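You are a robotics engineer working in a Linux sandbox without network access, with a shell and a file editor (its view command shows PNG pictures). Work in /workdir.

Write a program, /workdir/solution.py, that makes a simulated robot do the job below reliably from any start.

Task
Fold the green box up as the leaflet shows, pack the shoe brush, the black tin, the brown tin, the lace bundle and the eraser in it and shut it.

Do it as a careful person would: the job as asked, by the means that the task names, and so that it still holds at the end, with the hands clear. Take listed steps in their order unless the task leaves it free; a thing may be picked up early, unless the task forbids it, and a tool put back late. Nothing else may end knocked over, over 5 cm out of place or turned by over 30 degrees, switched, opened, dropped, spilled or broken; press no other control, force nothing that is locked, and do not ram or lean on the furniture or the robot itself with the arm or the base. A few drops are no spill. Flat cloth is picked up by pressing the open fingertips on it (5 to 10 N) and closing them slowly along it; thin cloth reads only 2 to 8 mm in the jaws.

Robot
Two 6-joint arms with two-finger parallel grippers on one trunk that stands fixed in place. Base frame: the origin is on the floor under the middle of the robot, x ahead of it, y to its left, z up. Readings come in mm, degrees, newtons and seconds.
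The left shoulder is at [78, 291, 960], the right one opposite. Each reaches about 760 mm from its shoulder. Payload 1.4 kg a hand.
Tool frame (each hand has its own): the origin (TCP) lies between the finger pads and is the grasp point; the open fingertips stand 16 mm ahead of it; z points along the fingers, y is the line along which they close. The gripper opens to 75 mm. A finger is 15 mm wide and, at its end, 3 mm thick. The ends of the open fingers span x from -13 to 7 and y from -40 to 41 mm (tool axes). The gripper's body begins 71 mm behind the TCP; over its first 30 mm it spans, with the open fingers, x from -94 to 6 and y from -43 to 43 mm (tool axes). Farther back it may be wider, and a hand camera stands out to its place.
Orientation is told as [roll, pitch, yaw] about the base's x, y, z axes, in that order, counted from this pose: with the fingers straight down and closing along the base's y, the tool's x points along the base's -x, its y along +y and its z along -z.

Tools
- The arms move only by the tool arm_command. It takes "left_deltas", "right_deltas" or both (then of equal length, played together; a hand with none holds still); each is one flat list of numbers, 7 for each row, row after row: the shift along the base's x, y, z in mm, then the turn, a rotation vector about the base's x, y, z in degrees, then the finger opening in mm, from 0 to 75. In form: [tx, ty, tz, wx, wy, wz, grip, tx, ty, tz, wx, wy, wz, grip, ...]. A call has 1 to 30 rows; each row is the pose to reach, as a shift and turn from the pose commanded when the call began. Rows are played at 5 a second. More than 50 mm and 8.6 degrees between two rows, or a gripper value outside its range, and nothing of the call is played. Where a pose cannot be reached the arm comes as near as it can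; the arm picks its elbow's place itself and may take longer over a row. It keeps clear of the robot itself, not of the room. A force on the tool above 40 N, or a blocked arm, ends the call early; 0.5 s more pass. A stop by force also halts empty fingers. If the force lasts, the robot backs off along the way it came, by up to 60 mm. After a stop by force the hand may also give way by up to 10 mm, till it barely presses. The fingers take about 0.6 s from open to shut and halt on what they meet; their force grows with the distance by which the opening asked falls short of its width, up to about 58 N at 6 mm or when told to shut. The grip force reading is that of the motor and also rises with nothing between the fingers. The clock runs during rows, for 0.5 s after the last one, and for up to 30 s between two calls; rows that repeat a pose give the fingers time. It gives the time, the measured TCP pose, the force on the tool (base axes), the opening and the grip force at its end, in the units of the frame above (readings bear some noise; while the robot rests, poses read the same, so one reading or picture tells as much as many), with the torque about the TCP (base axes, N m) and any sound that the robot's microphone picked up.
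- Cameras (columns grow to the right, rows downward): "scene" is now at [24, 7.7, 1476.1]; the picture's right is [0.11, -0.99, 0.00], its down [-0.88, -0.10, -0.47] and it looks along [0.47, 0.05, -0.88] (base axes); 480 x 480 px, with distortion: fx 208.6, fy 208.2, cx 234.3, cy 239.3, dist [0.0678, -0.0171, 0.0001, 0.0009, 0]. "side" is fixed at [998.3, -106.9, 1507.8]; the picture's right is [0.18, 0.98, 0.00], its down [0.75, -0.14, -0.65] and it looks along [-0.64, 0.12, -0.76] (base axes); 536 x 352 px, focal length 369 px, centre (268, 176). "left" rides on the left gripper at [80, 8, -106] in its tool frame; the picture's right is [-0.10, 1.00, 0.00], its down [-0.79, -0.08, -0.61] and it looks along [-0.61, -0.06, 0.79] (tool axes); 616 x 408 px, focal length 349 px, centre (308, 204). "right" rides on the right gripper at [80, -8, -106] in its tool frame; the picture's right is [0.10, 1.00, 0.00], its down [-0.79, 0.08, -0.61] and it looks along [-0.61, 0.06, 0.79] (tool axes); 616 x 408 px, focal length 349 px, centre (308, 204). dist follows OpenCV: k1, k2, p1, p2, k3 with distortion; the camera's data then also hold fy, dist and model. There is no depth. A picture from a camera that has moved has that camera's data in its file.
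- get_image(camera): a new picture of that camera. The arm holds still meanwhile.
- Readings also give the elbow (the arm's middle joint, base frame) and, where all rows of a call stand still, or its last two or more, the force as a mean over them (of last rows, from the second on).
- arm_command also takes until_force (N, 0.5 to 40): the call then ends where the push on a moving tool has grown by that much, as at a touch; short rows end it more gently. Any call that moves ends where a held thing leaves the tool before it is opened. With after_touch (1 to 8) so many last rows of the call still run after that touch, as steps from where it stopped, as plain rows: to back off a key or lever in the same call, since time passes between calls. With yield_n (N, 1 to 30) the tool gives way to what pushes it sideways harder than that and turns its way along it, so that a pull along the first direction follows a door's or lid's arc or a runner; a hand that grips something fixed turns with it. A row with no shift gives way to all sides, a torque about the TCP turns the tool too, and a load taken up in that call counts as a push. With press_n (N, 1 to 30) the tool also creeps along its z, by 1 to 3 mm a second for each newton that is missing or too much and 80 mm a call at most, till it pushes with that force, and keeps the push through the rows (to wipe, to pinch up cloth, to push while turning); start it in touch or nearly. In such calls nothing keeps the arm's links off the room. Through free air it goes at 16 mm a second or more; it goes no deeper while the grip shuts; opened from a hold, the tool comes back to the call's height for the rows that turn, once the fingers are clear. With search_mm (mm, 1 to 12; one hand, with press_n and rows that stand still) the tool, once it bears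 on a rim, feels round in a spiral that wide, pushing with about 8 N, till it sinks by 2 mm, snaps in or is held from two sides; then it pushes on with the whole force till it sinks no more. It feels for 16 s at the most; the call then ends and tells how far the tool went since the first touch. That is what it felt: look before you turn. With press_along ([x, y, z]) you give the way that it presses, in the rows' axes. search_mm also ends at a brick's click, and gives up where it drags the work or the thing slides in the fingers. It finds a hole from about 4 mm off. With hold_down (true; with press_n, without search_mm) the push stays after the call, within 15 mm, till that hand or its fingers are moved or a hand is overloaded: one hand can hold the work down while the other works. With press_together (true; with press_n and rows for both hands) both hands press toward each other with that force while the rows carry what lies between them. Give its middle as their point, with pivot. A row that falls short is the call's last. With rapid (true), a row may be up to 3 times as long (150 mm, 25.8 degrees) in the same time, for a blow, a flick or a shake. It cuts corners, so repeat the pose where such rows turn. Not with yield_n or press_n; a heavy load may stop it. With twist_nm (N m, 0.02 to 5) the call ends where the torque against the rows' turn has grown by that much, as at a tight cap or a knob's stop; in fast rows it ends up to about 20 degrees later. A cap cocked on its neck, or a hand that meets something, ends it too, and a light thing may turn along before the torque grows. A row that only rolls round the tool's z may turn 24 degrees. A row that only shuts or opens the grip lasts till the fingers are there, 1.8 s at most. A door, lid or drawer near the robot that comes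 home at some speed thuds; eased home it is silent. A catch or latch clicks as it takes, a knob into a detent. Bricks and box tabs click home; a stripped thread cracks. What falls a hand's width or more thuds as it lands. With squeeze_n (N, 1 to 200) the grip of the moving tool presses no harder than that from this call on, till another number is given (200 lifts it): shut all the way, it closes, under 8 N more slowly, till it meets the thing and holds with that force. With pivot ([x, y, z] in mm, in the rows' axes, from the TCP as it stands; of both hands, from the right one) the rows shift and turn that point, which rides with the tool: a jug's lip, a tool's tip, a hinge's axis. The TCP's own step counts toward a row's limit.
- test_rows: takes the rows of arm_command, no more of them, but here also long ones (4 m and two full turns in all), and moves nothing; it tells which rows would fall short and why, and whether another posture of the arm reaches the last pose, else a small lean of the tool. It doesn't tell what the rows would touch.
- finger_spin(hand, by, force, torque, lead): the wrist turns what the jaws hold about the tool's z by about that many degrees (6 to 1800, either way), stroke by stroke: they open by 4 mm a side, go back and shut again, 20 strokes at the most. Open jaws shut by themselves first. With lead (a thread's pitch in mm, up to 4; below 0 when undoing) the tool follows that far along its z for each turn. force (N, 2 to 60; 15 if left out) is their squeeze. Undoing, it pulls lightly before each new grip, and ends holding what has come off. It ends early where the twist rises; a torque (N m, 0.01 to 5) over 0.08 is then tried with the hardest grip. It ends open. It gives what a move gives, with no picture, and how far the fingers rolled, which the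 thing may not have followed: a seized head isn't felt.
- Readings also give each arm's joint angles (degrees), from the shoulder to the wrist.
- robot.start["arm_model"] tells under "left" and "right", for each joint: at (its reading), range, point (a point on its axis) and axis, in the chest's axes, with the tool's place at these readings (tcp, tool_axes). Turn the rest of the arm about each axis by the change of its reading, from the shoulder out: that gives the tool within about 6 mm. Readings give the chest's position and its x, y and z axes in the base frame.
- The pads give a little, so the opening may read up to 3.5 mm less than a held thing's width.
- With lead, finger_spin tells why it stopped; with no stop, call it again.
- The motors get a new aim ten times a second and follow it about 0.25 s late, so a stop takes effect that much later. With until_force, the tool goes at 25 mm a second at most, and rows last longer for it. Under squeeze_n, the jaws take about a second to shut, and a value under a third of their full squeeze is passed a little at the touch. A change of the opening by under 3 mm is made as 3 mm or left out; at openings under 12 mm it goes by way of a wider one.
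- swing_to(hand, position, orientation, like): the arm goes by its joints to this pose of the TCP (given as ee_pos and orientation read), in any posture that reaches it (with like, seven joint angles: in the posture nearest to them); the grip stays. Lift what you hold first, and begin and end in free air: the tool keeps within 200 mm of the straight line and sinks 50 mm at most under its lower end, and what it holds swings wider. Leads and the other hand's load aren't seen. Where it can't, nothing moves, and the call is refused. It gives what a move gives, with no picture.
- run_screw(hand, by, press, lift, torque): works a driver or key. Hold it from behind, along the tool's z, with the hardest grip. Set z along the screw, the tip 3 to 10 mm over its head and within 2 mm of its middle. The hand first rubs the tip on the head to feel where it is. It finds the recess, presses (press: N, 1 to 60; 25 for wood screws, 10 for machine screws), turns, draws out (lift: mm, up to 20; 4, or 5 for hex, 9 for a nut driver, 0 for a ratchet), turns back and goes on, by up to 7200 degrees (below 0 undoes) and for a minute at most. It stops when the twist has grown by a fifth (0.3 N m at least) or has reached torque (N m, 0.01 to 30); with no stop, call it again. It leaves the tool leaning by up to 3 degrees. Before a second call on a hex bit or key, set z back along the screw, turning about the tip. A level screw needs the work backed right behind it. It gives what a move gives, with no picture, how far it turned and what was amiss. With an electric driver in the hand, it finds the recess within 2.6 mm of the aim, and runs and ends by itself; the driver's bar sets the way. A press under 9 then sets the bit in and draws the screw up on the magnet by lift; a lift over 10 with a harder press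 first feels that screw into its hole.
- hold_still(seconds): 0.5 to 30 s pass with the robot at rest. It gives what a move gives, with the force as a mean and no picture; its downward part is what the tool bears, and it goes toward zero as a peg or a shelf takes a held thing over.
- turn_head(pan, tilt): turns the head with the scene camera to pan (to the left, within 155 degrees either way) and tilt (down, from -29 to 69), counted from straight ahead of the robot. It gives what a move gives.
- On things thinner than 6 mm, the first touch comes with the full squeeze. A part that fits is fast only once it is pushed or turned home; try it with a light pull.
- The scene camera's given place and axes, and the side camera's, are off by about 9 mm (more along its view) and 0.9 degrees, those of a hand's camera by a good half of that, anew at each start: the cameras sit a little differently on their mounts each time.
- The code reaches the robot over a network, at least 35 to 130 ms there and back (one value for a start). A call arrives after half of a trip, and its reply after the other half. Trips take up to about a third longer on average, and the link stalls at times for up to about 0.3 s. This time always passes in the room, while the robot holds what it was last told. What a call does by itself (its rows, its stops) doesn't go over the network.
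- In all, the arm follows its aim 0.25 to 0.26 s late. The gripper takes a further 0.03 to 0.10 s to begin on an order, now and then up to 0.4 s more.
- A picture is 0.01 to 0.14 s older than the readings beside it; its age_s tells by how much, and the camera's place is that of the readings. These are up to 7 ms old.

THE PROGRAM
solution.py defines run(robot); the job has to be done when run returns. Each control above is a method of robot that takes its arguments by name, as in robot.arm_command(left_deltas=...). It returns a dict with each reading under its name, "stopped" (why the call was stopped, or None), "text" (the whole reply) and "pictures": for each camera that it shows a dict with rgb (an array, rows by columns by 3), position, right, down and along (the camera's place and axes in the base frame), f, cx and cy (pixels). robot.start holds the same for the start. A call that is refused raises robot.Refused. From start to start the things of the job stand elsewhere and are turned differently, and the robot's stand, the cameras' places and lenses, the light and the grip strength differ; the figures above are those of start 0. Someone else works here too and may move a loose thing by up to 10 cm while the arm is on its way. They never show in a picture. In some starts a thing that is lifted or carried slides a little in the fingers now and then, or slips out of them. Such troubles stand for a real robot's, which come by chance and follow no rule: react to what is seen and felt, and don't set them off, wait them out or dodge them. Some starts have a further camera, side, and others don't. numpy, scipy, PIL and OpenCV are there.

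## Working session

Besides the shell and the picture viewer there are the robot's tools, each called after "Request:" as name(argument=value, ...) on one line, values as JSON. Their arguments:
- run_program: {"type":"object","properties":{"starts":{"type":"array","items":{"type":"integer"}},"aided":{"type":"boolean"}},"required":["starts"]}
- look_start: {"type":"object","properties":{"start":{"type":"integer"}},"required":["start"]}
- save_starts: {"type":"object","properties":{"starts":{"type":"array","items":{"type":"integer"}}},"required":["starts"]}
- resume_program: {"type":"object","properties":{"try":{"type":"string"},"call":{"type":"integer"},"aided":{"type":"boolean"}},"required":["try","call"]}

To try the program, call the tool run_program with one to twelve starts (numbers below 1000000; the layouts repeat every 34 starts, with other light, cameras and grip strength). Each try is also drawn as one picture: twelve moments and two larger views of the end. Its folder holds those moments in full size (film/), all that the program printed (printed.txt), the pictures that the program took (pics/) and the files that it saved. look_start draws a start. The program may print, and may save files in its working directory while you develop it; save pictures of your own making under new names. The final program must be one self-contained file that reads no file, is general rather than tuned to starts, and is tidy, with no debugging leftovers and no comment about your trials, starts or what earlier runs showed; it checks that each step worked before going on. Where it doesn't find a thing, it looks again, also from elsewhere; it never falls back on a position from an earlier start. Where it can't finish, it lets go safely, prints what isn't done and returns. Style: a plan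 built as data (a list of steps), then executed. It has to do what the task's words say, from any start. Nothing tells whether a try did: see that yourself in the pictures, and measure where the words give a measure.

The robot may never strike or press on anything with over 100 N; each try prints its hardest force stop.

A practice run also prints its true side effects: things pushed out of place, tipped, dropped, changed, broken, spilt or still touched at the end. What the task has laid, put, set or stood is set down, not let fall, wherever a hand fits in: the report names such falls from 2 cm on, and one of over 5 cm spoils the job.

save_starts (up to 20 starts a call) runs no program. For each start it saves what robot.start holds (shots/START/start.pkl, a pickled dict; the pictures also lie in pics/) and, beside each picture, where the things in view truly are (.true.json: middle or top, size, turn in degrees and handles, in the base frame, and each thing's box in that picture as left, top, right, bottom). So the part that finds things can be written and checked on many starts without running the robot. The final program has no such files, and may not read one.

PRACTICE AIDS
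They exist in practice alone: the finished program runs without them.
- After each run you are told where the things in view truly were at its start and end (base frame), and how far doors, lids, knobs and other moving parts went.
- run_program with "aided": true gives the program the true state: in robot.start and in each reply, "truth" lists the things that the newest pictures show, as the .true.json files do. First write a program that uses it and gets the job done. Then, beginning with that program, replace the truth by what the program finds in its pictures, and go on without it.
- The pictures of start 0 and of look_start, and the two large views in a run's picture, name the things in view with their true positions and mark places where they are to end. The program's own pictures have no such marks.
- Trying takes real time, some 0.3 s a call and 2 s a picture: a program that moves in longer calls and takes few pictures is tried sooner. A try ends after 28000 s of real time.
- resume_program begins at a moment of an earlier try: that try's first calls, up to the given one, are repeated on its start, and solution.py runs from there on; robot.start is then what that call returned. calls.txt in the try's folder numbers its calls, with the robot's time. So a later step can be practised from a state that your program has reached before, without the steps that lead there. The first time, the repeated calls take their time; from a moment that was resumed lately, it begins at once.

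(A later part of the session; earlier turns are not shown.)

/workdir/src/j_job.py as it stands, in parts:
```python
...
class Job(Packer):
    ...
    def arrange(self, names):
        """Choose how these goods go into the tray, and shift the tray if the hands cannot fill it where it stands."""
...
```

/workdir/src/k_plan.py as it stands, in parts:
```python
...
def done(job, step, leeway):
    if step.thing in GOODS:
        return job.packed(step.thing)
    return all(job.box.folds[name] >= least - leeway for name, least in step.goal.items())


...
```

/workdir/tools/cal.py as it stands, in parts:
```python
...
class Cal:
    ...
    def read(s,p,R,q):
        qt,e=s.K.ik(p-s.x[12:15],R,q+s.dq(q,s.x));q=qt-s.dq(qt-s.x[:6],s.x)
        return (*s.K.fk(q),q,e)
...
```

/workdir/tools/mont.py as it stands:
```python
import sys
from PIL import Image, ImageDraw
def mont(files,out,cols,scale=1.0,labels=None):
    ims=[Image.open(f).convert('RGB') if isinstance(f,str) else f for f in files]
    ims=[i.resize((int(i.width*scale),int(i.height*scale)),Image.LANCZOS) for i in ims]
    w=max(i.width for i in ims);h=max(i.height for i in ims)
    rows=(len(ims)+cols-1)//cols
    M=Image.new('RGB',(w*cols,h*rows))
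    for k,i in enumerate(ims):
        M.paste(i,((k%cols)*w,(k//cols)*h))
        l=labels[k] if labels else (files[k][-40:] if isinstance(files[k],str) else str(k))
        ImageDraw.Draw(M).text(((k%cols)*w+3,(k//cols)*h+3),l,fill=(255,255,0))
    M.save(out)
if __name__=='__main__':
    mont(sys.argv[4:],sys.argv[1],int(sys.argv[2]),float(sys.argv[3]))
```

```bash
cd /workdir; cat src/j_job.py src/k_plan.py; cat tools/shell.py tools/dry.py tools/dv.py tools/fake.py tools/all.sh
```

```text
# ---------------------------------------------------------------- the steps

# Where the free hand may press the box down (u, v, height).
FRONT_SPOTS = [(u, v, CARD) for u in (-60, -20, 20, 60) for v in (-40, 0, 40)]
TRAY_SPOTS = [(u, v, CARD) for u in (-45, 0, 45) for v in (-35, 10)]
RIM_SPOTS = [(u, v, 54.5) for u in (-101.5, 101.5) for v in (-60, -30, 20)]
SHUT_SPOTS = [spot for spot in RIM_SPOTS if spot[1] < 0] + [(u, -89, 56) for u in (-90, -60, 60, 90)]


class Job(Packer):
    """The steps of the leaflet. Each leaves in `box` what it expects; a look afterwards tells how it went."""

    def start(self, make, spots, press, need=12):
        """Begin the best of some moves, after shifting the box if the hands have too little room where it stands."""
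        moves = make(self.box)
        score, *choice = self.choose(moves, self.box.where, spots, press)
        if score < need:
            better, place = self.survey(moves, spots, press)
            if better > score + 3:
                self.shift(place)
                score, *choice = self.choose(make(self.box), self.box.where, spots, press)
        return self.begin(*choice, press)

    def shift(self, place):
        """Slide the flat blank to a place, or lead it there by a wall, with a new grip whenever the wrist runs out."""
        if max(self.box.folds["left"], self.box.folds["right"]) < 70:
            self.slide(*place)
            return self.look()
        for _ in range(4):
            here = self.box.where
            for share in (1, .6, .35):
                change = share * (place - here)
                moves = carry_moves(self.box, [(here + change * t, {}) for t in spread(0, 1, 25 / max(norm(change * [1, 1, 4]), 25))])
                if self.choose(moves, here)[0] > 8:
                    break
            self.carry(moves)
            self.look()
            if share == 1:
                return

    def pinch(self, hand, move, thickness):
        self.work(hand, move.parts["meet"], 12)
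        self.grasp(hand, 0, squeeze_n=200)
        if abs(hand.opening - thickness + 1) > thickness / 2.2:
            raise Trouble("the fingers did not get hold of the card")

    def let_go(self, hand, move):
        self.carrying, self.box = False, move.boxes[-1]
        self.work(hand, move.parts["open"], rest=3)
        self.work(hand, move.parts["away"], 14)
        self.unhold()

    def carry(self, moves):
        hand, move = self.begin(*self.choose(moves, self.box.where)[1:])
        self.pinch(hand, move, 10 if "front" in move.touches else CARD)
        self.carrying = True
        if len(move.parts["there"]) > 1:
            self.work(hand, move.parts["there"], 14)
            self.wait(8)
        self.work(hand, move.parts["back"], 14)
        self.let_go(hand, move)

    def lift(self, make, spots):
        hand, move = self.start(make, spots, 15, 14)
        count, shift = sum(part.startswith("lift") for part in move.parts), 0
        for stage in range(count):
            self.work(hand, move.parts[f"meet {stage}"], 8, shift)
            if stage == 0 and count == 3:
                shift = -hand.lag() * Z
            self.work(hand, move.parts[f"lift {stage}"], 5.5, shift)
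            if stage < count - 1:
                self.wait(1.5)
                if norm(hand.lag()) > 24:
                    raise Trouble("the finger slipped off the card's edge")
            else:
                self.insist(hand, move.parts[f"lift {stage}"][-1], shift)
                self.wait(8)
            self.work(hand, move.parts[f"ease {stage}"], 9, shift)
        self.box = move.boxes[-1]
        self.work(hand, move.parts["away"], 14)
        self.unhold()

    def insist(self, hand, waypoint, shift):
        """Push harder while the card holds the finger back."""
        p, R, grip, wrench = waypoint
        for _ in range(3):
            force = norm(wrench[:3])
            behind = dot(hand.lag(), wrench[:3]) / force
            if behind < 3 or force > 12:
                break
            wrench = wrench * (1 + min(.4 * behind, 3.5) / force)
            self.work(hand, [(p, R, grip, wrench)], 5, shift, rest=2)

    def fold(self, make, spots, press, need=12):
        hand, move = self.start(make, spots, press, need)
        self.pinch(hand, move, CARD)
        self.work(hand, move.parts["fold"], 9)
        self.wait(8)
        self.work(hand, move.parts["ease"], 12)
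        self.let_go(hand, move)

    def raise_side(self, name):
        inward = -PANELS[name][1][0]
        self.lift(lambda box: side_moves(box, name), [(inward * u, v, CARD) for u in (0, 40) for v in (-60, -20, 20, 60)])

    def fold_ear(self, name):
        rows = (0, 50, 118, 190) if "front" in name else (0, -50, -118 * (self.box.folds["front"] < 2))
        self.fold(lambda box: ear_moves(box, name), [(u, v, CARD) for u in (-65, -20, 20, 65) for v in rows], 8)

    def raise_front(self, _):
        self.lift(front_moves, FRONT_SPOTS)

    def roll_over(self, hand, push):
        """Push the front wall's flap over the ears, easing off each time that it catches on them."""
        self.work(hand, push[:13], 6)
        (p, R, grip, wrench), goal = push[11], 13
        for _ in range(20):
            self.work(hand, [push[goal]], 6)
            behind = -hand.lag()[2]
            if behind > 6.5:
                self.work(hand, [(p, R, grip, .3 * wrench)], 6)
            elif goal == len(push) - 1:
                return
            goal = min(goal + (behind < 11), len(push) - 1)
        raise Trouble("the flap does not get past the ears")

    def lock_front(self, _):
        self.clicks = 0
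        hand, move = self.start(roll_moves, FRONT_SPOTS, 15)
        self.roll_over(hand, move.parts["push"])
        self.work(hand, move.parts["roll"], 6)
        self.work(hand, move.parts["pinch"], 6, rest=4)
        if not 6 < hand.opening < 13:
            raise Trouble("the fingers did not get hold of the front wall")
        self.box, other = move.boxes[-1], self.other(hand)
        self.unhold()
        ridge = self.helper(hand, move, self.box.where, {})[1].anew(self.box)
        self.travel({other: other.posture(ridge.ways[0])}, parking=False)
        for part in ("press", "harder", "press", "harder"):
            if not self.clicks:
                self.grasp(hand, 0)
                self.work(other, ridge.parts[part], 5, rest=3)
                self.grasp(hand, 20)
        self.work(hand, move.parts["away"], 12)
        self.work(other, ridge.parts["away"], 10)

    def tipping_plan(self, starts):
        """The best score, start and move for tipping the tray from one of these places.

        A course gives the box's place at the start, when it is tipped and at the end: it slides meanwhile, so that
        neither the tray nor the lid nor the hand meets anything.
        """
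        box, random = self.box, self.random
        progress, folds = tipping(box)
        shapes = [box.folded(f) for f in folds]

        def places(courses, steps):
            return interp1d(range(3), courses, axis=1)(progress[steps])

        def clear(courses):
            free = 25 - norm(np.diff(courses, axis=1, prepend=box.where + 0 * courses[:, :1]) * [1, 1, 2]).sum(1) / 100
            for k in range(len(shapes) - 1, -1 if len(starts) > 1 else 2, -1):
                good = free > 0
                free[good] = np.minimum(free[good], 3 * self.space([shapes[k]], places(courses[good], k)))
            return free

        def rate(courses, hand, move):
            scores = self.rate(hand, move, places(courses, np.clip(move.kept - 3, 0, len(shapes) - 1)))[0]
            return np.minimum(scores * .6 ** self.tried[move.name], clear(courses) if len(courses) < 99 else room)

        legs = random.normal(size=(5000, 3, 3)) * [60, 80, 35] * random.uniform(size=(5000, 3, 1)) * [[0], [2], [1.5]]
        courses = random.choice(starts, 5000)[:, None] + np.cumsum(legs, 1)
        room = clear(courses)
        courses, room = (part[np.argsort(-np.minimum(room, 12), kind="stable")[:250]] for part in (courses, room))
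        moves = carry_moves(box, [(box.where, f) for f in folds], range(-45, 46, 15), (-60, -35, 0, 35, 60))
        for move in moves:
            move.kept = np.r_[0, 2:len(move.ways) - 2:2, len(move.ways) - 1]
        rated = [(rate(courses, hand, move), hand, move) for move in moves for hand in self.hands]
        found = []
        for scores, hand, move in sorted(rated, key=lambda r: -r[0].max())[:6]:
            course = courses[scores.argmax()]
            for size in (25, 20, 14, 10, 6, 4):
                near = np.r_[[course], course + size * random.normal(size=(50, 3, 3)) * [1, 1, .4] * [[len(starts) > 1], [1], [1]]]
                scores = rate(near, hand, move)
                course = near[scores.argmax()]
            start, course = course[0], list(zip(places(course[None], slice(None))[0], folds))
            move = carrying(Box(*start, box.folds), course, *move.arguments[1:])
            found.append((min(scores.max(), self.choose([move], start)[0]), start, move))
        return max(found, key=lambda plan: plan[0])

    def raise_back(self, _):
        """Tip the tray onto its back wall, after shifting it if there is too little room for that where it stands."""
        score, _, move = self.tipping_plan(self.box.where[None])
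        if score < 10:
            better, place, other = self.tipping_plan(self.places(self.box.where, 190, 400))
            if better > score + 3:
                self.shift(place)
                move = other.anew(self.box)
        self.carry([move])

    def raise_lid(self, _):
        hand, move = self.start(swing_moves, TRAY_SPOTS + RIM_SPOTS, 12)
        self.work(hand, move.parts["push"], 14)
        self.wait(8)
        self.box = move.boxes[-1]
        self.work(hand, move.parts["ease"] + move.parts["away"], 16)
        self.unhold()

    def fold_wing(self, name):
        self.fold(lambda box: wing_moves(box, name), TRAY_SPOTS, 11, 9)

    def fold_tuck(self, _):
        self.fold(tuck_moves, TRAY_SPOTS + RIM_SPOTS, 12)

    def arrange(self, names):
        """Choose how these goods go into the tray, and shift the tray if the hands cannot fill it where it stands."""
        picks, box = {name: self.picks(name) for name in names}, self.box

        def best(place):
            effort = norm((place - box.where) * [1, 1, 3]) / 100
            return max(((self.rate_arrangement(slots, picks, Box(*place, box.folds)) - effort, place, slots)
                        for slots in ([self.arrangement] if len(names) < len(GOODS) else ARRANGEMENTS)), key=lambda plan: plan[0])

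        score, place, self.arrangement = best(box.where)
        if score < 5:
            better, place, arrangement = max(map(best, self.places(box.where, 120, 100)[:30]), key=lambda plan: plan[0])
            if better > score + 1.5:
                self.arrangement = arrangement
                self.shift(place)

    def pack(self, name):
        missing = [other for other in GOODS if other not in self.goods]
        if missing:
            self.find_goods(missing)
        self.furniture = self.room + [self.board] + [as_block(other, *self.goods[other], 5) for other in GOODS if not self.packed(other)]
        if not self.packed(name):
            self.arrange([other for other in GOODS if not self.packed(other)])
            self.put(name)

    def shut(self, _):
        hand, move = self.start(shut_moves, SHUT_SPOTS, 12)
        self.work(hand, move.parts["over"], 12, rest=2)
        self.box = move.boxes[move.held - 1]
        self.unhold()
        other = self.other(hand)
        self.travel({other: self.aside(other, move.swept(hand), move.keys[4])}, parking=False)
        for part in ("hook", "enter", "down", "press"):
            self.work(hand, move.parts[part], 8, rest=2)
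        self.wait(8)
        self.box = move.boxes[-1]
        self.work(hand, move.parts["away"], 10)

    def back_off(self):
        """Let go, and draw the hands back from what they touch; shut fingers that hold the box down leave last."""
        self.carrying = False
        for hand in sorted(self.hands, key=lambda hand: -hand.opening):
            if self.hold and hand is self.hold[0]:
                self.hold = None
            p, R = hand.pose(hand.actual())
            grip = min(hand.opening + 18, 75) if hand.opening > .8 or hand.grip else 0
            for out in (unit(Z - 2 * R[:, 2]), -R[:, 2], Z) if self.clearance(hand, hand.actual(), grip, self.box.blocks()) < 15 else ():
                with contextlib.suppress(Trouble):
                    self.work(hand, [(p, R, grip, np.zeros(6))], rest=3)
                    self.work(hand, [(p + 55 * out, R, grip, np.zeros(6))], 12)
                    break
        self.hold = None
# ---------------------------------------------------------------- the plan

# A folding step is done when each panel of its goal stands at least at that angle.
Step = collections.namedtuple("Step", "words action thing goal loose", defaults=({}, ()))
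LID = ["back", "lid", "tuck"]
PLAN = [
    *(Step(f"raise the {side} side", Job.raise_side, side, {side: 83}, [side]) for side in ("right", "left")),
    *(Step(f"fold the {ear} in", Job.fold_ear, ear, {ear: 78}, [ear]) for ear in ("right front ear", "left front ear", "right back ear")),
    Step("raise the front wall", Job.raise_front, None, {"front": 35}, family("front")),
    Step("roll the front wall over its ears and lock it", Job.lock_front, None, {"front": 82, "inner": 75}, family("front")),
    Step("fold the left back ear in", Job.fold_ear, "left back ear", {"left back ear": 78}, ["left back ear"]),
    Step("raise the back wall", Job.raise_back, None, {"back": 22}, ["back"]),
    Step("raise the lid", Job.raise_lid, None, {"lid": 11}, LID),
    *(Step(f"fold the {wing} in", Job.fold_wing, wing, {wing: 89}, [wing] + LID) for wing in ("right wing", "left wing")),
    Step("fold the tuck in", Job.fold_tuck, None, {"tuck": 62}, LID),
    *(Step(f"pack the {name}", Job.pack, name) for name in GOODS),
    Step("shut the lid", Job.shut, None, {"back": 80, "lid": 85}, LID),
]
ATTEMPTS = 6


def done(job, step, leeway):
    if step.thing in GOODS:
        return job.packed(step.thing)
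    return all(job.box.folds[name] >= least - leeway for name, least in step.goal.items())


def carry_out(job, step):
    """Try a step till a look shows that it is done."""
    for attempt in range(ATTEMPTS):
        try:
            step.action(job, step.thing)
        except Trouble as trouble:
            print(f"{step.words}: {trouble}")
            job.back_off()
        job.look(step.loose)
        if done(job, step, max(attempt - 1, 0)):
            return
    raise Trouble(f"could not {step.words}")


def run(robot):
    job, steps = Job(robot), list(PLAN)
    try:
        job.get_ready()
        while steps:
            carry_out(job, steps[0])
            steps.pop(0)
    except (Trouble, robot.Refused) as trouble:
        print(f"Stopped: {trouble}. Not done: {'; '.join(step.words for step in steps)}.")
        job.back_off()
    with contextlib.suppress(Trouble, robot.Refused):
        job.stand_back()
"""development shell for the simulator: logs estimates against the truth, saves states for resuming"""
from dv import *
import dv,traceback,builtins
LOG=None
def log(*a):
    print(*a,file=LOG,flush=True) if LOG else print(*a)
dv.__dict__['print']=log
class Rec:
    def __init__(s,r): s.r=r;s.start=r.start;s.Refused=r.Refused;s.log=[];s.T={};s.fresh={};s.n=0;s.rows=0;s.t=r.start.get('time_s',0);s.take(r.start)
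    def take(s,x):
        t=things(x);s.T.update(t);s.fresh.update(t);s.t=x.get('time_s',s.t)
    def __getattr__(s,k):
        f=getattr(s.r,k)
        def call(**a):
            x=f(**a);s.n+=1;s.take(x);s.rows+=len(a.get('left_deltas',()))//7
            if k=='get_image':
                B=s.B;s.log.append(dict(camera=a['camera'],call=s.n,T=dict(s.T),hands=copy.deepcopy(B.hands),box=B.box and (B.box.where,B.box.folds),goods=dict(B.goods),head=B.head))
            elif x.get('stopped') and 'left the tool' not in x['stopped'] or 'heard' in x['text']:
                log('   !',s.n,[l[:110] for l in x['text'].split('\n') if l.startswith(('heard','stopped'))])
            return x
        return call
def truebox(T):
    g=T['green box'];return Box(*g['centre'][:2],g['yaw'],{TN.get(n[10:],n[10:]):x['now'] for n,x in T.items() if n.startswith('green box ') and 'now' in x})
class Dev(Job):
    peek=False
    def report(s,tag,show=()):
        R=s.robot
        if 'green box' not in R.T: return log(f'  #{R.n} {tag}',s.box.where.round(),*[f'{short(n)}={s.box.folds[n]:.0f}' for n in show])
        t=truebox(R.T);e=s.box.where-t.where;e[2]=wrap(e[2]);seen={TN.get(n[10:],n[10:]) for n in R.fresh};R.fresh={}
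        bad=[n for n in PANELS if n in seen and(n in show or abs(s.box.folds[n]-t.folds[n])>5)];tilt=R.T['green box'].get('tilt',0)
        log(f'  #{R.n} {tag}',t.where.round(),'e',e.round(1),*[f'{short(n)}={t.folds[n]:.0f}{s.box.folds[n]-t.folds[n]:+.0f}' for n in bad],f'TILT {tilt}' if tilt and tilt>2 else '')
    def see(s,loose=(),*a):
        r=super().see(loose,*a);s.report(f'see {r:.2f} p{len(s.robot.log)}',loose if len(loose)<5 else ());return r
    def choose(s,*a): s.last=r=super().choose(*a);return r
    def begin(s,h,m,hold,*a):
        if h: log(f'  go {h.name[0]}{s.last[0]:.0f}',re.sub(r"np.\w+\((.*?)\)|'",r'\1',m.name)[:90],hold and (hold[0][:2],int(hold[1])))
        s.move_now=m;return super().begin(h,m,hold,*a)
    def shift(s,p): log('  shift',(p-s.box.where).round());super().shift(p)
    def work(s,h,w,*a,**k):
        super().work(h,w,*a,**k)
        if s.peek and 'green box' in s.robot.T:
            s.picture('scene');t=truebox(s.robot.T);pv=getattr(s,'prev',t);s.prev=t;q=lambda v:(v@t.R).round(1)
            log(f'    #{s.robot.n} {h.name[0]} lag',q(h.lag()),f'g{h.opening:.1f}',*([t.where.round()] if abs(t.where-pv.where).max()>1.5 else []),*[f'{short(n)}={t.folds[n]:.0f}' for n in PANELS if abs(t.folds[n]-pv.folds[n])>1.5])
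    def spot(s,P,name,*a):
        r=super().spot(P,name,*a);t=s.robot.T.get(name)
        if r and t:
            p,y=s.goods[name];e=p[:2]-t['centre'][:2];ey=wrap(2*(y-t['yaw']-90*(name=='eraser')))/2*('tin' not in name)
            if norm(e)>4 or abs(ey)>4: log('   spot',short(name),e.round(),round(ey))
        elif not r: log('   miss',short(name))
        return r
    def save(s,i):
        pickle.dump({k:v for k,v in s.__dict__.items() if k not in('robot','last','move_now')}|dict(_n=s.robot.n,_T=s.robot.T),open(f'state_{i}.pkl','wb'))
def main(robot,state=None,first=0,last=99,peek=(),hook=None):
    global LOG
    LOG=open('log.txt','w');r=Rec(robot);t0=time.time();i=-1;end='finished'
    if state:
        B=Dev.__new__(Dev);d=pickle.load(open(state,'rb'));r.n=d.pop('_n');r.T=d.pop('_T');B.__dict__.update(d);B.robot=r
    else: B=Dev(r)
    r.B=B
    try:
        if not state: B.get_ready();B.report('ready')
        if hook: hook(B)
        for i,st in enumerate(PLAN):
            if first<=i<=last:
                B.save(i);log(f'{i} {st.words} #{r.n} t={r.t:.0f} real={time.time()-t0:.0f} cpu={time.process_time():.0f} rows={r.rows}');B.peek=i in peek;carry_out(B,st)
        B.save(i+1 if last>i else last+1)
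    except (Trouble,robot.Refused) as e: end=f'stopped at {i}: {e}';log(end);B.back_off()
    except Exception: end=f'crash at {i}';log(traceback.format_exc()[-900:])
    try:
        if last>=len(PLAN): B.stand_back()
    except Trouble as e: log(e)
    pickle.dump(dict(log=r.log,start=robot.start),open('rec.pkl','wb'));builtins.print(end,f't={r.t:.0f} real={time.time()-t0:.0f}')
"""dry run against an ideal robot: python3 tools/dry.py START..."""
from dv import *
from fake import Fake
_act=Hand.actual
Hand.actual=lambda h: getattr(h,'target',None) if hasattr(h,'target') else _act(h)
class Dry(Job):
    def __init__(s,n):
        r=Fake(n);super().__init__(r);T=s.T=things(r.start);g=T['green box'];s.box=Box(*g['centre'][:2],g['yaw']);s.out=[]
        s.note_furniture(s.picture('scene'));s.find_board();s.stand_back()
    def find_goods(s,names):
        for n in names: t=s.T[n];s.goods[n]=np.r_[t['centre'][:2],749.],t['yaw']+90*(n=='eraser')
    def see(s,*a): return 1
    def picture(s,n):
        r=super().picture(n)
        return r
    def inspect(s,*a): pass
    def grasp(s,h,g,**o): super().grasp(h,g,**o);h.opening=g or s.width
    def pinch(s,h,m,t): s.width=t-1;super().pinch(h,m,t)
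    def fetch(s,n,slot): r=super().fetch(n,slot);s.width=r[1];s.out.append(f'{r[0].name[0]}{s.transfer(n,s.picks(n),s.box,slot,s.goods)[0]:.0f}');return r
    def work(s,h,w,*a,**k):
        super().work(h,w,*a,**k)
        if k.get('rest')==4: h.opening=8.5
    def choose(s,*a): s.last=r=super().choose(*a);return r
    def begin(s,h,m,*a):
        s.out.append(f'{h.name[0] if h else "-"}{s.last[0]:.0f}');return super().begin(h,m,*a)
    def shift(s,p): s.out.append('>%d,%d,%d'%tuple(p-s.box.where));super().shift(p)
def go(n,B=None,steps=None,save=None):
    B=B or Dry(n);t00=time.process_time()
    for i,st in enumerate(PLAN):
        if steps and i not in steps: continue
        if save: pickle.dump({k:v for k,v in B.__dict__.items() if k not in('last',)},open(f'/tmp/dry_{n}_{i}.pkl','wb'))
        B.out=[];t=time.process_time()
        try:
            if st.thing=='shoe brush': B.out.append(f'A{B.arrange():.0f}')
            for k in range(3):
                if not done(B,st): st.action(B,st.thing);B.look(st.loose)
        except Exception as e:
            print(f'{i}:',*B.out,'FAIL',repr(e) if not isinstance(e,Trouble) else e,B.box.where.round(),end=' ');break
        print(f'{i}:',*B.out,f'({time.process_time()-t:.0f})' if time.process_time()-t>25 else '',end='| ',flush=True)
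    print('cpu',round(time.process_time()-t00),'rows',B.robot.rows//2);return B
def load(n,i):
    B=Dry.__new__(Dry);B.__dict__.update(pickle.load(open(f'/tmp/dry_{n}_{i}.pkl','rb')));return B
if __name__=='__main__':
    for n in sys.argv[1:]: print(n,end=') ');go(int(n),save=True)
"""development shell: loads src/*"""
import sys,os,glob,pickle,time
sys.path.insert(0,'/workdir/tools')
for _f in sorted(glob.glob('/workdir/src/*.py')): exec(compile(open(_f).read(),_f,'exec'),globals())
np.set_printoptions(precision=1,suppress=True,linewidth=200)
TN={'left side':'left','right side':'right','front wall':'front','wall top':'top','inner wall':'inner','back wall':'back','left lid wing':'left wing','right lid wing':'right wing','lid flap':'tuck','tuck flap':'tuck','tuck':'tuck'}
def things(r): t=r.get('truth',[]);return {x['name']:x for x in (t['things'] if isinstance(t,dict) else t)}
def short(n): return n if ' ' not in n else ''.join(w[0] for w in n.split())
"""dry run of solution.py against an ideal robot: python3 tools/fake.py START"""
import sys,pickle,json,glob,os,time,numpy as np
from scipy.spatial.transform import Rotation as Rot
class Fake:
    class Refused(Exception): pass
    def __init__(s,n):
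        s.start=pickle.load(open(f'/workdir/shots/{n}/start.pkl','rb'));T={}
        for f in glob.glob(f'/workdir/shots/{n}/pics/*.true.json'):
            t=json.load(open(f));t=t['things'] if isinstance(t,dict) else t;T.update({x['name']:x for x in t})
        s.start['truth']=list(T.values());s.st=dict(s.start,text='',stopped=None);s.rows=0
    def arm_command(s,**k):
        s.st=dict(s.st)
        for h in('left','right'):
            if h+'_deltas' in k:
                d=np.array(k[h+'_deltas']).reshape(-1,7);assert len(d)<=30;s.rows+=len(d)
                assert np.linalg.norm(np.diff(np.r_[[[0,0,0]],d[:,:3]],axis=0),axis=1).max()<50
                s.st[h+'_ee_pos']=list(s.st[h+'_ee_pos']+d[-1,:3]);s.st[h+'_grip_width']=d[-1,6]
                s.st[h+'_orientation']=list((Rot.from_rotvec(d[-1,3:6],degrees=True)*Rot.from_euler('xyz',s.st[h+'_orientation'],degrees=True)).as_euler('xyz',degrees=True))
        s.st['time_s']=-1.;return s.st
    def get_image(s,camera): return dict(pictures={camera:s.start['pictures'][camera]},truth=s.start['truth'])
    def hold_still(s,seconds): return s.st
    def turn_head(s,**k): return s.st
if __name__=='__main__':
    os.makedirs('/tmp/f',exist_ok=True);os.chdir('/tmp/f');g={'__name__':'sol'};exec(open('/workdir/solution.py').read(),g);g['Dev'].save=lambda s:0
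    r=Fake(int(sys.argv[1]));t=time.time();g['run'](r);print('rows',r.rows,'cpu',time.time()-t)
#!/bin/bash
# all.sh layouts...: dry runs on two cores, results in /tmp/dry/N.txt
mkdir -p /tmp/dry; cd /workdir
echo "$@" | tr ' ' '\n' | xargs -P2 -I{} sh -c './py tools/dry.py {} > /tmp/dry/{}.txt 2>&1'
for n in "$@"; do cat /tmp/dry/$n.txt; done
```

```bash
cd /workdir; cat src/e_sight.py; cat tools/why.py tools/rep.py; cat py
```

```text
# ---------------------------------------------------------------- seeing

def marks():
    """Points along the outlines: their panel, place, way along the edge, way out of the panel, and if the edge is cut."""
    found = []
    for i, (name, (_, _, _, corners)) in enumerate(PANELS.items()):
        hinges = [p for other, p in PANELS.items() if name in (other, p[0])]
        for a, b in zip(corners, np.roll(corners, -1, 0)):
            along = unit(b - a)
            out = cross(along, Z) * np.sign(dot(cross(along, Z), a - corners.mean(0)))
            cut = all(abs(np.array([a, b]) @ p[1] - p[2]).max() > .1 for p in hinges)
            found += [(i, a + t * along, along, out, cut) for t in spread(4, norm(b - a) - 4, 6) if norm(b - a) > 11]
    return [np.array(column) for column in zip(*found)]


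MARK_PANELS, MARKS, MARK_ALONG, MARK_OUT, MARK_CUT = marks()
CARRIES = np.array([[other in family(name) for name in PANELS] for other in PANELS])
BORDERS = np.array([np.resize(ConvexHull(panel[3][:, :2]).equations, (8, 3)) for panel in PANELS.values()])
GRAIN = 4   # pixels to a cell of the coarse pictures


def ramp(value, low, high):
    return np.clip((value - low) / (high - low), 0, 1)


def logarithmic(rgb):
    return np.log(cv2.GaussianBlur(rgb.astype(np.float32), (0, 0), .7) + 5)


def wood_samples(rgb):
    """The colours of some pixels that show wood, less what they would be in white light."""
    colours = logarithmic(rgb)[::6, ::6].reshape(-1, 3)
    r, g, b = colours.T
    return colours[(abs(r - b - .5) < .25) & (abs(r - g - .17) < .15) & (g > 4.5)] - np.float32([.155, 0, -.28])


class Picture:
    """A picture with its camera's true place and axes, and with what the robot itself hides marked out."""

    def __init__(self, data, eye, axes, white, balls, fingers=()):
        self.eye, self.axes, self.rgb = eye, axes, data["rgb"]
        self.f, self.centre = data["f"], np.array([data["cx"], data["cy"]]) - .5
        if "dist" in data:
            seen, plain = (np.c_[np.diag([self.f, fy, 0])[:, :2], [*self.centre, 1]] for fy in (data["fy"], self.f))
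            self.rgb = cv2.undistort(self.rgb, seen, np.array(data["dist"], float), None, plain)
        self.colours = r, g, b = np.moveaxis(logarithmic(self.rgb) - white, 2, 0)
        self.green = ramp(np.minimum(g - r, g - b + .15), .04, .3)
        height, width = r.shape
        cells = np.stack(np.meshgrid(np.arange(width // GRAIN), np.arange(height // GRAIN)), -1)
        rays = self.rays((cells + .5) * GRAIN - .5)
        radii, far = np.resize(RADII, len(balls)) + 8, norm(balls - eye)
        hidden = (rays @ (balls - eye).T > np.sqrt(np.maximum(far ** 2 - radii ** 2, 0)) + 1e6 * (far < radii)).any(-1)
        sides = (BEAM[0] + np.array([[-1], [1]]) * (BEAM[2] + 10) - eye) / (rays[..., None, :] + 1e-9)
        hidden = np.uint8(hidden | (np.maximum(sides.min(-2).max(-1), 0) < sides.max(-2).min(-1)))
        for points in fingers:
            cv2.fillConvexPoly(hidden, cv2.convexHull(np.int32(self.pixels(points) / GRAIN)), 1)
        clear = np.float32(1 - cv2.dilate(hidden, np.ones((5, 5) if len(fingers) else (1, 1))))
        self.clear = cv2.resize(clear, (width, height))
        self.votes = (2 * cv2.resize(self.green, clear.shape[::-1], interpolation=cv2.INTER_AREA) - 1) * clear
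        self.doubt = np.repeat([1, .25], 3)   # how far the camera may be shifted and turned from where it is taken to be
        self.slip, self.certainty = np.zeros(6), np.zeros((6, 6))

    def pixels(self, points):
        local = (points - self.eye) @ self.axes
        return self.centre + self.f * local[..., :2] / np.maximum(local[..., 2:], 10)

    def rays(self, pixels):
        return unit(np.concatenate([(pixels - self.centre) / self.f, np.ones_like(pixels[..., :1])], -1)) @ self.axes.T

    def at(self, layer, pixels):
        return map_coordinates(layer, [pixels[..., 1], pixels[..., 0]], order=1)

    def focus(self):
        """A point ahead of the camera, about where a hand's fingers are."""
        return self.eye + 130 * self.axes[:, 2]

    def nudge(self, twist):
        turn, focus = rot(twist[3:]), self.focus()
        self.eye, self.axes, self.slip = focus + twist[:3] + turn @ (self.eye - focus), turn @ self.axes, self.slip + twist

    def agreement(self, box):
        """How many more cells are green than not where this box would be seen."""
        shape = np.zeros_like(self.votes)
        for name, points in EDGES.items():
            cv2.fillPoly(shape, [np.int32(8 * ((self.pixels(box.on(name, points)) + .5) / GRAIN - .5))], 1, shift=3)
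        return np.vdot(shape, self.votes)

    def visible(self, box):
        """The marks at which green should end: their panels, places, pixels and the way out of the green."""
        R, t = (np.array(part) for part in zip(*(box.frames[name] for name in PANELS)))
        eyes = apply(R.swapaxes(1, 2), self.eye - t)
        faces, axes = np.sign(eyes[:, 2]) * CARD / 2, R[MARK_PANELS]
        points, out = t[MARK_PANELS] + apply(axes, MARKS + faces[MARK_PANELS, None] * Z), apply(axes, MARK_OUT)
        pixels, far = self.pixels(points), norm(points - self.eye)
        normals = unit(self.pixels(points + apply(axes, MARK_ALONG)) - pixels)[:, ::-1] * [1, -1]
        widths = dot(self.pixels(points + out) - pixels, normals)
        normals *= np.sign(widths)[:, None]
        rays = self.rays(pixels + normals * np.array([-3, 2, 5])[:, None, None])[:, None] @ R
        depths = (faces - eyes[:, 2])[:, None] / (rays[..., 2] + 1e-9)
        hits = eyes[:, None, :2] + depths[..., None] * rays[..., :2]
        met = (hits @ BORDERS[..., :2].swapaxes(1, 2) + BORDERS[:, None, :, 2]).max(-1) < 1.5
        depths = np.where(met & (depths > 0) & (np.arange(len(R))[:, None] != MARK_PANELS), depths, np.inf).min(1)
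        cut = MARK_CUT & (dot(out, self.eye - points) * CARD * self.f / far ** 2 > 1.3)
        good = (depths[:2].min(0) > far + 1) & (cut | np.isinf(depths[1:].min(0))) & (abs(widths) > .2 * self.f / far)
        good &= (self.at(self.clear, pixels) > .9) & ((points - self.eye) @ self.axes[:, 2] > 40)
        return MARK_PANELS[good], points[good], pixels[good], normals[good]

    def edges(self, box, reach):
        """How far out from its marks the green really ends, and how a change of the box or the camera moves them."""
        panels, points, pixels, normals = self.visible(box)
        steps, rows = np.arange(-reach - 3, reach + 3.1, .5), np.arange(len(points))
        lines = pixels[:, None] + steps[:, None] * normals[:, None]
        green, clear = self.at(self.green, lines), self.at(self.clear, lines) > .5
        sums = np.cumsum(green, 1)
        inside, outside = (sums[:, 5:-7] - sums[:, :-12]) / 5, (sums[:, 11:-1] - sums[:, 6:-6]) / 5
        drops = (inside - outside) * clear[:, :-12] * clear[:, 12:] * (inside > .55)
        best = (drops * np.exp(-.4 * (steps[6:-6] / reach) ** 2)).argmax(1)
        slopes = np.maximum(-np.diff(green, axis=1), 0)[rows[:, None], best[:, None] + np.arange(2, 10)]
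        offsets = steps[best + 6] + slopes @ np.linspace(-1.75, 1.75, 8) / (slopes.sum(1) + 1e-6)
        depth = (points - self.eye) @ self.axes[:, 2]
        pull = np.c_[self.f * normals, -dot(normals, pixels - self.centre)] @ self.axes.T / depth[:, None]
        origins, axes = (np.array(part) for part in zip((box.origin, Z), *map(box.crease, PANELS)))
        turns = np.radians(dot(pull[:, None], cross(axes, points[:, None] - origins)))
        turns[:, 1:] *= CARRIES[panels]
        moves = np.c_[pull[:, :2], turns, -pull, -np.radians(cross(points - self.focus(), pull))]
        return np.where(drops[rows, best] > .25, offsets, np.inf), moves


def place_roughly(box, pictures, loose=(), step=32):
    """The box moved, and its loose folds turned, till it covers the green in the pictures best."""
    def rating(change):
        now = box.changed(change)
        return areas @ [picture.agreement(now) for picture in pictures] - 4 * abs(change[3:]).sum() - 4 * norm(change[:3])

    areas = np.array([(GRAIN * norm(box.origin - picture.eye) / picture.f) ** 2 for picture in pictures])
    moves = np.eye(3 + len(PANELS))
    best = 0 * moves[0]
    slides = [np.r_[box.R[:2, :2] @ m[:2], m[2], best[3:]] for m in
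              np.array([(1, 0, 0), (0, 1, 0), (0, 0, .4), (.7, 0, .3), (-.7, 0, .3)]) for m in (m, -m)]
    while step >= 2:
        if step in (32, 8):
            for i in (3 + list(PANELS).index(name) for name in loose):
                angles = np.r_[0, np.arange(0, 105, 6) - box.folds[list(PANELS)[i - 3]]]
                best = max((best + (a - best[i]) * moves[i] for a in angles), key=rating)
        for _ in range(8):
            better = max([best] + [best + step * slide for slide in slides], key=rating)
            if better is best:
                break
            best = better
        step //= 2
    return box.changed(best)


def fit(box, pictures, freedom, reaches=(12, 12, 8, 8, 5, 5, 3, 3)):
    """The box, and each camera, moved within their freedom onto the edges; also the share of marks that found one."""
    count = len(freedom)
    priors, change = np.concatenate([freedom] + [picture.doubt for picture in pictures]) ** -2., np.zeros(count)
    for reach in reaches:
        matrix = np.diag(priors)
        vector, found = -priors * np.concatenate([change] + [picture.slip for picture in pictures]), []
        for i, picture in enumerate(pictures):
            offsets, moves = picture.edges(box.changed(change), reach)
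            weighted = moves.T * .4 / (1 + (offsets / max(reach / 3, 1)) ** 2) / max(reach / 4, 1) ** 2
            columns = np.r_[:count, count + 6 * i:count + 6 * i + 6]
            matrix[np.ix_(columns, columns)] += weighted @ moves
            vector[columns] += weighted @ np.nan_to_num(offsets, posinf=0)
            picture.certainty = (weighted @ moves)[count:, count:]
            found.append(abs(offsets) < 2)
        step = np.linalg.solve(matrix, vector)
        change += step[:count]
        for picture, twist in zip(pictures, step[count:].reshape(-1, 6)):
            picture.nudge(twist)
    found = np.concatenate(found)
    return box.changed(change), found.sum() / (len(found) + 10)


def freedom(shift, turn, fold=.01, loose=()):
    return np.array([shift, shift, turn, .01] + [15 if name in loose else fold for name in list(PANELS)[1:]])


def locate(picture, box):
    """Move a camera whose place is only roughly known till the box's edges fit; gives the share of them that do."""
    seen = place_roughly(box, [picture], step=16)
    turn = box.R @ seen.R.T
    picture.eye, picture.axes = box.origin + turn @ (picture.eye - seen.origin), turn @ picture.axes
    picture.doubt, doubt = np.repeat([20, 4], 3), picture.doubt
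    share = fit(box, [picture], freedom(.01, .01), np.ceil(np.geomspace(picture.f / 14, 3, 14)))[1]
    picture.doubt, picture.slip = doubt, np.zeros(6)
    return share


FINGER_EDGE = np.array([(6.5, 43.5, -2), (6.5, 40.1, 14.8), (6.5, 39.3, 16), (6.5, 37.7, 16), (-5.5, 37.5, 16), (-24, 37.5, -2.5)])
FINGER_ENDS = np.array([(6.5, -38.5, 16), (6.5, 38.5, 16)])


def fingertips(hand, pictures):
    """The pixels at which a hand's camera shows the ends of the open fingers."""
    camera, ends = copy.copy(pictures[0]), []
    camera.eye, camera.axes = hand.mount
    roots = [cv2.GaussianBlur(np.sqrt(picture.rgb.astype(np.float32)).sum(2), (0, 0), .8) for picture in pictures]
    slopes = [(cv2.Sobel(root, -1, 1, 0), cv2.Sobel(root, -1, 0, 1)) for root in roots]
    for side, end in zip((-1, 1), FINGER_ENDS):
        corners = camera.pixels(FINGER_EDGE * [1, side, 1])
        points, normals = (np.array(part) for part in zip(*(
            (a + (b - a) * t, side * unit(b - a)[::-1] * [-1, 1]) for a, b in zip(corners, corners[1:])
            for count in [int(min(norm(b - a), 14))] for t in (np.arange(count) + .5) / count)))
        best = np.zeros(2)
        for span in (np.arange(-32, 33), np.linspace(-1.2, 1.2, 17)):
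            shifts = best + np.array(list(itertools.product(span, span)))
            pixels = shifts[:, None] + points
            contrast = sum(np.clip(camera.at(across, pixels) * normals[:, 0] + camera.at(down, pixels) * normals[:, 1], -30, 45)
                           for across, down in slopes)
            best = shifts[contrast.sum(1).argmax()]
        ends.append(camera.pixels(end) + best)
    return np.array(ends)


def calibrate(views, box):
    """Fit the arms' errors to pictures located on the blank; gives the turn and shift that put the blank where it is."""
    sigmas = np.r_[1.2, [2.5] * 5, 10, 10, 3, [4] * 3, [.5] * 3, .01, .04, .04, .2, .2, .01, [.15] * 6]
    known = []
    for hand, pictures in views.items():
        reads, focus, axes = (np.array(part) for part in zip(*((p.read, p.focus(), p.axes) for p in pictures)))
        spreads = [np.linalg.inv(p.certainty + 1e-4 * np.eye(6)) + np.diag(np.repeat([.7, .22], 3) ** 2) for p in pictures]
        known.append((hand, copy.copy(pictures[0]), reads, hand.weight(reads), focus, axes,
                      np.linalg.inv(np.linalg.cholesky(spreads)), fingertips(hand, pictures)))

    def residuals(x):
        out, turn = [x[:3] / [9, 9, 1]], rot(x[2] * Z)
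        for errors, (hand, camera, reads, weight, focus, axes, scales, ends) in zip(x[3:].reshape(2, 27), known):
            eyes, views = hand.camera(reads, errors, weight)
            misses = np.c_[eyes + 130 * views[..., 2] - (focus - box.origin) @ turn.T - box.origin - x[:3] * [1, 1, 0],
                           rotvec(views @ (turn @ axes).swapaxes(1, 2))]
            camera.eye, camera.axes = hand.mount[0] + errors[9:12], rot(errors[12:15]) @ hand.mount[1]
            out += [apply(scales, misses).ravel(), 2 * (camera.pixels(FINGER_ENDS) - ends).ravel(), errors / sigmas]
        return np.concatenate(out)

    result = least_squares(residuals, np.zeros(57), loss="soft_l1", f_scale=2)
    for hand, errors in zip(views, result.x[3:].reshape(2, 27)):
        hand.errors, hand.target = errors, hand.target - hand.misreading(hand.read) + hand.misreading(hand.read, errors)
    return Box(*(box.where + result.x[:3])), np.sqrt(np.mean(result.fun ** 2))


def grid(middle, size, scale, yaw=0.):
    """Points on the level plane around a point: rows run along x, columns along y."""
    span = np.arange(-size, size + 1, scale)
    return middle + np.stack(np.meshgrid(span, span, 0, indexing="ij"), -1)[:, :, 0] @ yawed(yaw).T


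def from_above(picture, layer, points):
    return np.float32(picture.at(layer * picture.clear, picture.pixels(points)))


def match(shapes, middle, scale, yaws):
    """Where weighted outlines (map, corners, weight) fit their maps best: the mean rating, and x, y and yaw."""
    half = int(max(norm(corners[:, :2]).max() for _, corners, _ in shapes) / scale) + 2
    maps = {id(plane): plane for plane, _, _ in shapes}

    def rate(yaw):
        stamps = {key: np.zeros((2 * half + 1,) * 2, np.float32) for key in maps}
        for plane, corners, weight in shapes:
            cells = corners[:, :2] @ yawed(yaw)[:2, :2].T / scale + half
            cv2.fillPoly(stamps[id(plane)], [np.int32(8 * cells[:, ::-1])], weight, shift=3)
        rating = sum(cv2.filter2D(maps[key], -1, stamp, borderType=cv2.BORDER_CONSTANT) for key, stamp in stamps.items())
        cell = np.array(np.unravel_index(rating.argmax(), rating.shape))
        return rating.max() / sum(abs(stamp).sum() for stamp in stamps.values()), *(middle[:2] + scale * (cell - len(rating) // 2)), yaw

    best = max(map(rate, yaws))
    if len(yaws) > 1:
        best = max(map(rate, best[3] + (yaws[1] - yaws[0]) * np.linspace(-.6, .6, 7)))
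    return best[0], np.array(best[1:])


def band(a, b, width):
    """A level strip along the line from a to b, on its left side or, with a width below 0, on its right."""
    a, b = np.array([a, b], float)
    side = width * unit(b - a)[::-1] * [-1, 1]
    return np.array([a, b, b + side, a + side])


def find_blank(picture):
    middle = np.array([400, 100, TABLE])
    green = from_above(picture, 2 * picture.green - 1, grid(middle, 600, 6))
    rating, where = match([(green, panel[3], 1) for panel in PANELS.values()], middle, 6, np.arange(0, 360, 6.))
    return Box(*where) if rating > .25 else None


# The table's own axes begin at its near right corner and run to the right and away from the robot.
TABLE_OUTLINE = np.array([(-1000, 0), (0, 0), (0, 345), (165, 345), (165, 715), (-100, 715)])


def woodiness(picture):
    r, g, b = picture.colours
    return ramp(r - b, .16, .32) * ramp(g, -.6, -.3)


def find_table(picture, near):
    """The place and the axes of the table's near right corner."""
    wood = from_above(picture, 2 * woodiness(picture) - 1, grid(near, 1000, 5))
    strips = [(wood, band(a, b, 25 * side), side) for side in (-1, 1) for a, b in zip(TABLE_OUTLINE, TABLE_OUTLINE[1:])]
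    rating, (x, y, yaw) = match(strips, near, 5, np.arange(-130, 20, 3.))
    return rating, np.array([x, y, TABLE]), yawed(yaw)


def find_leaflet(picture, corner, axes):
    """The place and the axes of the middle of the leaflet's foot."""
    r, g, b = picture.colours
    near = corner + axes @ [-500, 400, 0]
    white, wood = (from_above(picture, 2 * layer - 1, grid(near, 360, 4))
                   for layer in (ramp(r - b, .25, .12) * ramp(g, -.1, .1), woodiness(picture)))
    foot = band((-210, 0), (210, 0), 30)
    x, y, yaw = match([(wood, band((-240, -22), (240, -22), 60), 1), (white, foot, 1), (wood, foot, -1)],
                      near, 4, atan2(axes[1, 0], axes[0, 0]) + np.arange(-21, 22, 3.))[1]
    return np.array([x, y, TABLE]), yawed(yaw)


# The length, width and height of each of the goods, and the middle height of the part that shows its colour.
GOODS = {"shoe brush": (110, 34, 23, 19), "black tin": (55, 55, 20, 12), "brown tin": (55, 55, 20, 12),
         "lace bundle": (74, 24, 17, 10), "eraser": (50, 30, 20, 10)}


def outline(name, place, yaw):
    """Points around the foot of one of the goods."""
    length, width = GOODS[name][:2]
    turns = np.arange(0, 360, 30.)
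    points = np.c_[cos(turns), sin(turns), 0 * turns]
    if length != width:
        points = np.clip(2 * points, -1, 1)
    return place + points * [length / 2, width / 2, 0] @ yawed(yaw).T


def as_block(name, place, yaw, margin=0):
    half = np.array(GOODS[name][:3]) / 2
    return place + half * Z, yawed(yaw), half * ([.9, .9, 1] if half[0] == half[1] else 1) + margin


def likeness(picture, name):
    """How much each pixel looks like one of the goods."""
    r, g, b = picture.colours
    if name == "black tin":
        return ramp(g, -.3, -.75) * ramp(abs(r - g - .04), .24, .16)
    if name == "brown tin":
        return ramp(r - g, .22, .36) * ramp(g - b, .22, .34) * ramp(g, 0, -.25)
    if name == "lace bundle":
        return np.maximum(ramp(r - g, .25, .42) * ramp(g - b, .38, .28), .6 * ramp(g, -.2, 0) * ramp(abs(r - b - .1), .22, .14) * ramp(r - g, -.1, -.03))
    if name == "eraser":
        return ramp(g - b, .45, .65) * ramp(r - g, .42, .32) * ramp(r - g, -.1, 0)
    return ramp(g, -.45, .25) ** 2 * ramp(abs(r - g - .17), .14, .08) * ramp(abs(g - b - .36), .24, .16)


def find_good(picture, name, near, size, possible):
    """How well one of the goods stands out on all sides, somewhere around a point on its support; its place and yaw."""
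    length, width, _, height = GOODS[name]
    scale, layer, round_one = 2 if size < 200 else 4, likeness(picture, name), length == width
    inside, yaws = np.array([length, width]) * (.8 if round_one else .92), np.arange(0, 90, 30.) if round_one else np.arange(0, 180, 9.)

    def mean(plane, sides):
        return cv2.blur(plane, tuple(2 * np.int32(sides[::-1] / scale / 2) + 1), borderType=cv2.BORDER_CONSTANT)

    def rate(points):
        plane = from_above(picture, layer, points + height * Z)
        around = [np.roll(mean(plane, np.where(np.arange(2) == axis, 10, inside)), side * round((extent / 2 + 9) / scale), axis)
                  for axis, extent in enumerate((length, width)) for side in (-1, 1)]
        return (mean(plane, inside) - (np.max(around, 0) + np.mean(around, 0)) / 2) * (norm(points - near) < size) * possible(points)

    places = np.array([grid(near, size + length / 2 + 20, scale, yaw) for yaw in yaws])
    ratings = np.array([rate(points) for points in places])
    best = ratings >= .85 * ratings.max()
    ratings, places, yaws = ratings[best], places[best], yaws[best.nonzero()[0]]
    weights = (ratings - ratings.min() + 1e-3) * (norm(places - places[ratings.argmax()]) < 20)
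    return ratings.max(), weights @ places / weights.sum(), atan2(weights @ sin(2 * yaws), weights @ cos(2 * yaws)) / 2
from dry import *
from mont import mont
from PIL import Image
def explain(B,moves,place,spots=None,press=0,n=4,hands=None):
    pl=np.array([place],float);rows=[]
    for m in moves:
        for h in hands or B.hands:
            p,R,g,w=m.elsewhere(pl);a=h.solve(p,R)[0];w=w[0]
            if h.room(a).min()<-130 or np.isnan(a).any(): continue
            aim=h.aim(a,h.torques(a,w));bl=h.balls(a,g);ba=h.balls(aim,g)
            c=dict(room=3*h.room(a).min(),raim=3*h.room(aim).min(),slack=3*h.slack(a,aim).min()+8,baim=gaps(ba,[BEAM]).min()+5,beam=gaps(bl,[BEAM]).min()-5,furn=gaps(bl,B.furniture[1:]).min()-5,tuck=tucked(bl).min()-15,fit=m.fit)
            rows.append((min(c.values())-m.cost,h,m,c,bl,ba,p[0],w,a))
    for sc,h,m,c,bl,ba,p,w,a in sorted(rows,key=lambda r:-r[0])[:n]:
        J=np.minimum(a-h.low,h.high-a).min(0).argmin()+1
        print(h.name[0],[x if not isinstance(x,tuple) else [float(y) for y in x] for x in m.arguments if not isinstance(x,list) and np.ndim(x)<2],round(sc),' '.join(f'{k}={v:.0f}' for k,v in c.items() if v<30),f'J{J}',end=' ')
        if spots is not None and sc>-10:
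            k=sum(m.kept<m.held);f=w[:k,:3]*[1,1,0];bx=[Box(*place,b.folds) for b in m.keys[4]][:k]
            room,balls,spot,turn=B.holds(B.other(h),spots,-press*Z-.7*f[norm(f).argmax()],bx[::-2])
            if not len(room): print('no holds');continue
            tw=75-100*abs(np.cross((p[:k]-bx[0].place(spot)[:,None])/1000,f)[...,2]+w[:k,5]).max(1)
            d=[between(balls[:,j],t[:k])-10 for j,t in enumerate((bl,ba,ba))];al=np.min([room,tw,*d],0);i=al.argmax()
            print('holds',len(room),spot[i][:2],'room',round(room[i]),'twist',round(tw[i]),'apart',[round(x[i]) for x in d],end='')
        print()
def topview(B,boxes=(),k=2.,balls=(),side=False):
    im=np.full((int(800/k),int(1200/k),3),255,np.uint8)
    P=(lambda p:np.c_[(650-p[:,1])/k,(1400-p[:,2])/k].astype(np.int32)) if side else (lambda p:np.c_[(650-p[:,1])/k,(780-p[:,0])/k].astype(np.int32))
    for m,A,h in B.furniture+[COLUMN]:
        c=m+(np.array(list(itertools.product((-1,1),repeat=3)))*h)@A.T;cv2.polylines(im,[cv2.convexHull(P(c))],True,(150,150,150))
    c,ax=B.table;cv2.polylines(im,[P(c+np.c_[TABLE_OUTLINE,np.zeros(6)]@ax.T)],False,(0,0,255))
    for b,col in zip([B.box]+list(boxes),[(0,160,0),(255,0,0),(0,0,0),(200,0,200)]*5):
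        for name,p in PANELS.items(): cv2.polylines(im,[P(b.on(name,p[3]))],True,col)
    for bs,col in zip([h.balls(h.target,h.grip) for h in B.hands]+list(balls),[(255,120,0),(0,150,255),(255,0,255),(120,120,0)]*5):
        for b,r in zip(P(bs),RADII): cv2.circle(im,tuple(b.tolist()),int(r/k),col)
    return Image.fromarray(im)
def show(B,**k): mont([topview(B,**k),topview(B,side=True,**k)],'/workdir/v/a.png',2,1,['',''])
def fail(n,i):
    import traceback
    B=load(n,i);st=PLAN[i];B.out=[]
    try:
        if st.thing=='shoe brush': B.arrange()
        for k in range(3):
            if not done(B,st): st.action(B,st.thing);B.look(st.loose)
    except Trouble as e:
        tb=e.__traceback__;fr=[]
        while tb: fr.append(tb.tb_frame);tb=tb.tb_next
        print(B.out,e,'<'.join(f'{f.f_code.co_name}:{f.f_lineno}' for f in fr[:0:-1]));return B,[f.f_locals for f in fr[::-1]]
    print(B.out);return B,None
"""offline replay of recorded pictures"""
from dv import *
from mont import mont
from PIL import Image
import time
class Rep:
    def __init__(s,run):
        s.r=pickle.load(open(glob.glob(f'/workdir/runs/{run}*/rec.pkl')[0],'rb'));s.start=s.r['start'];s.log=s.r['log'];s.B=Watcher(s)
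    def get_image(s,camera): return dict(pictures={camera:s.log[s.i][1]})
    def pic(s,i,errors=None):
        s.i=i;B=s.B;B.hands=B.left,B.right=copy.deepcopy(s.log[i][3])
        if errors is not None:
            for h,e in zip(B.hands,errors): h.errors=e
        return B.picture(s.log[i][0])
    def box(s,i):
        T=s.log[i][2];g=T['green box'];return Box(*g['centre'][:2],g['yaw'],{TN.get(n[10:],n[10:]):x['now'] for n,x in T.items() if n.startswith('green box ') and 'now' in x})
def draw(P,box,reach=4):
    im=np.uint8(255*(P.rgb/255)**.8*(.6+.4*P.clear[...,None])).copy();_,_,px,nn=P.visible(box);off=P.edges(box,reach)[0]
    for p,o in zip(px,off): cv2.circle(im,tuple(np.int32(p*8+.5)),9,(255,0,0) if abs(o)<2 else (255,255,0) if abs(o)<99 else (0,200,255),-1,shift=3)
    return Image.fromarray(im)
#!/bin/bash
export OMP_NUM_THREADS=1 OPENBLAS_NUM_THREADS=1 PYTHONPATH=$PYTHONPATH:/workdir/tools PYTHONDONTWRITEBYTECODE=1
exec python3 "$@"
```

```bash
cd /workdir; python3 - <<'E'
import re
s=open('tools/dry.py').read()
s=s.replace("            if st.thing=='shoe brush': B.out.append(f'A{B.arrange():.0f}')\n","").replace("done(B,st)","done(B,st,0)")
open('tools/dry.py','w').write(s)
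s=open('tools/why.py').read()
s=s.replace("        if st.thing=='shoe brush': B.arrange()\n","").replace("done(B,st)","done(B,st,0)")
open('tools/why.py','w').write(s)
E
time tools/all.sh 2 12
```

```text
2) 0: l29 | 1: r19 | 2: l19 l12 | 3: r25 | 4: >61,3,-23 l30 l30 | 5: r21 | 6: r20 | 7: >72,-9,29 l30 r21 | 8: r12 | 9: l20 | 10: >-17,-18,5 r30 l20 l18 | 11: l20 l18 | 12: >-3,67,44 l21 r23 | 13: l8 | 14: r13 | 15: r10 | 16: l12 | 17: r6 | 18: >-33,10,29 l26 l27 | cpu 60 rows 3527
12) 0: l29 | 1: >25,38,27 l30 r26 | 2: l19 >-30,-75,-26 r30 r30 | 3: r30 | 4: l24 l14 | 5: >-2,33,-6 r30 r28 | 6: r14 | 7: >98,62,41 l30 r20 | 8: r22 | 9: l22 | 10: l20 l12 | 11: l20 l18 | 12: >-36,52,37 l22 r26 | 13: r19 | 14: r15 | 15: r23 | 16: r19 | 17: r26 | 18: >-37,-20,31 l26 l27 | cpu 88 rows 3668
real	1m30.080s
user	2m11.543s
sys	0m18.808s
```

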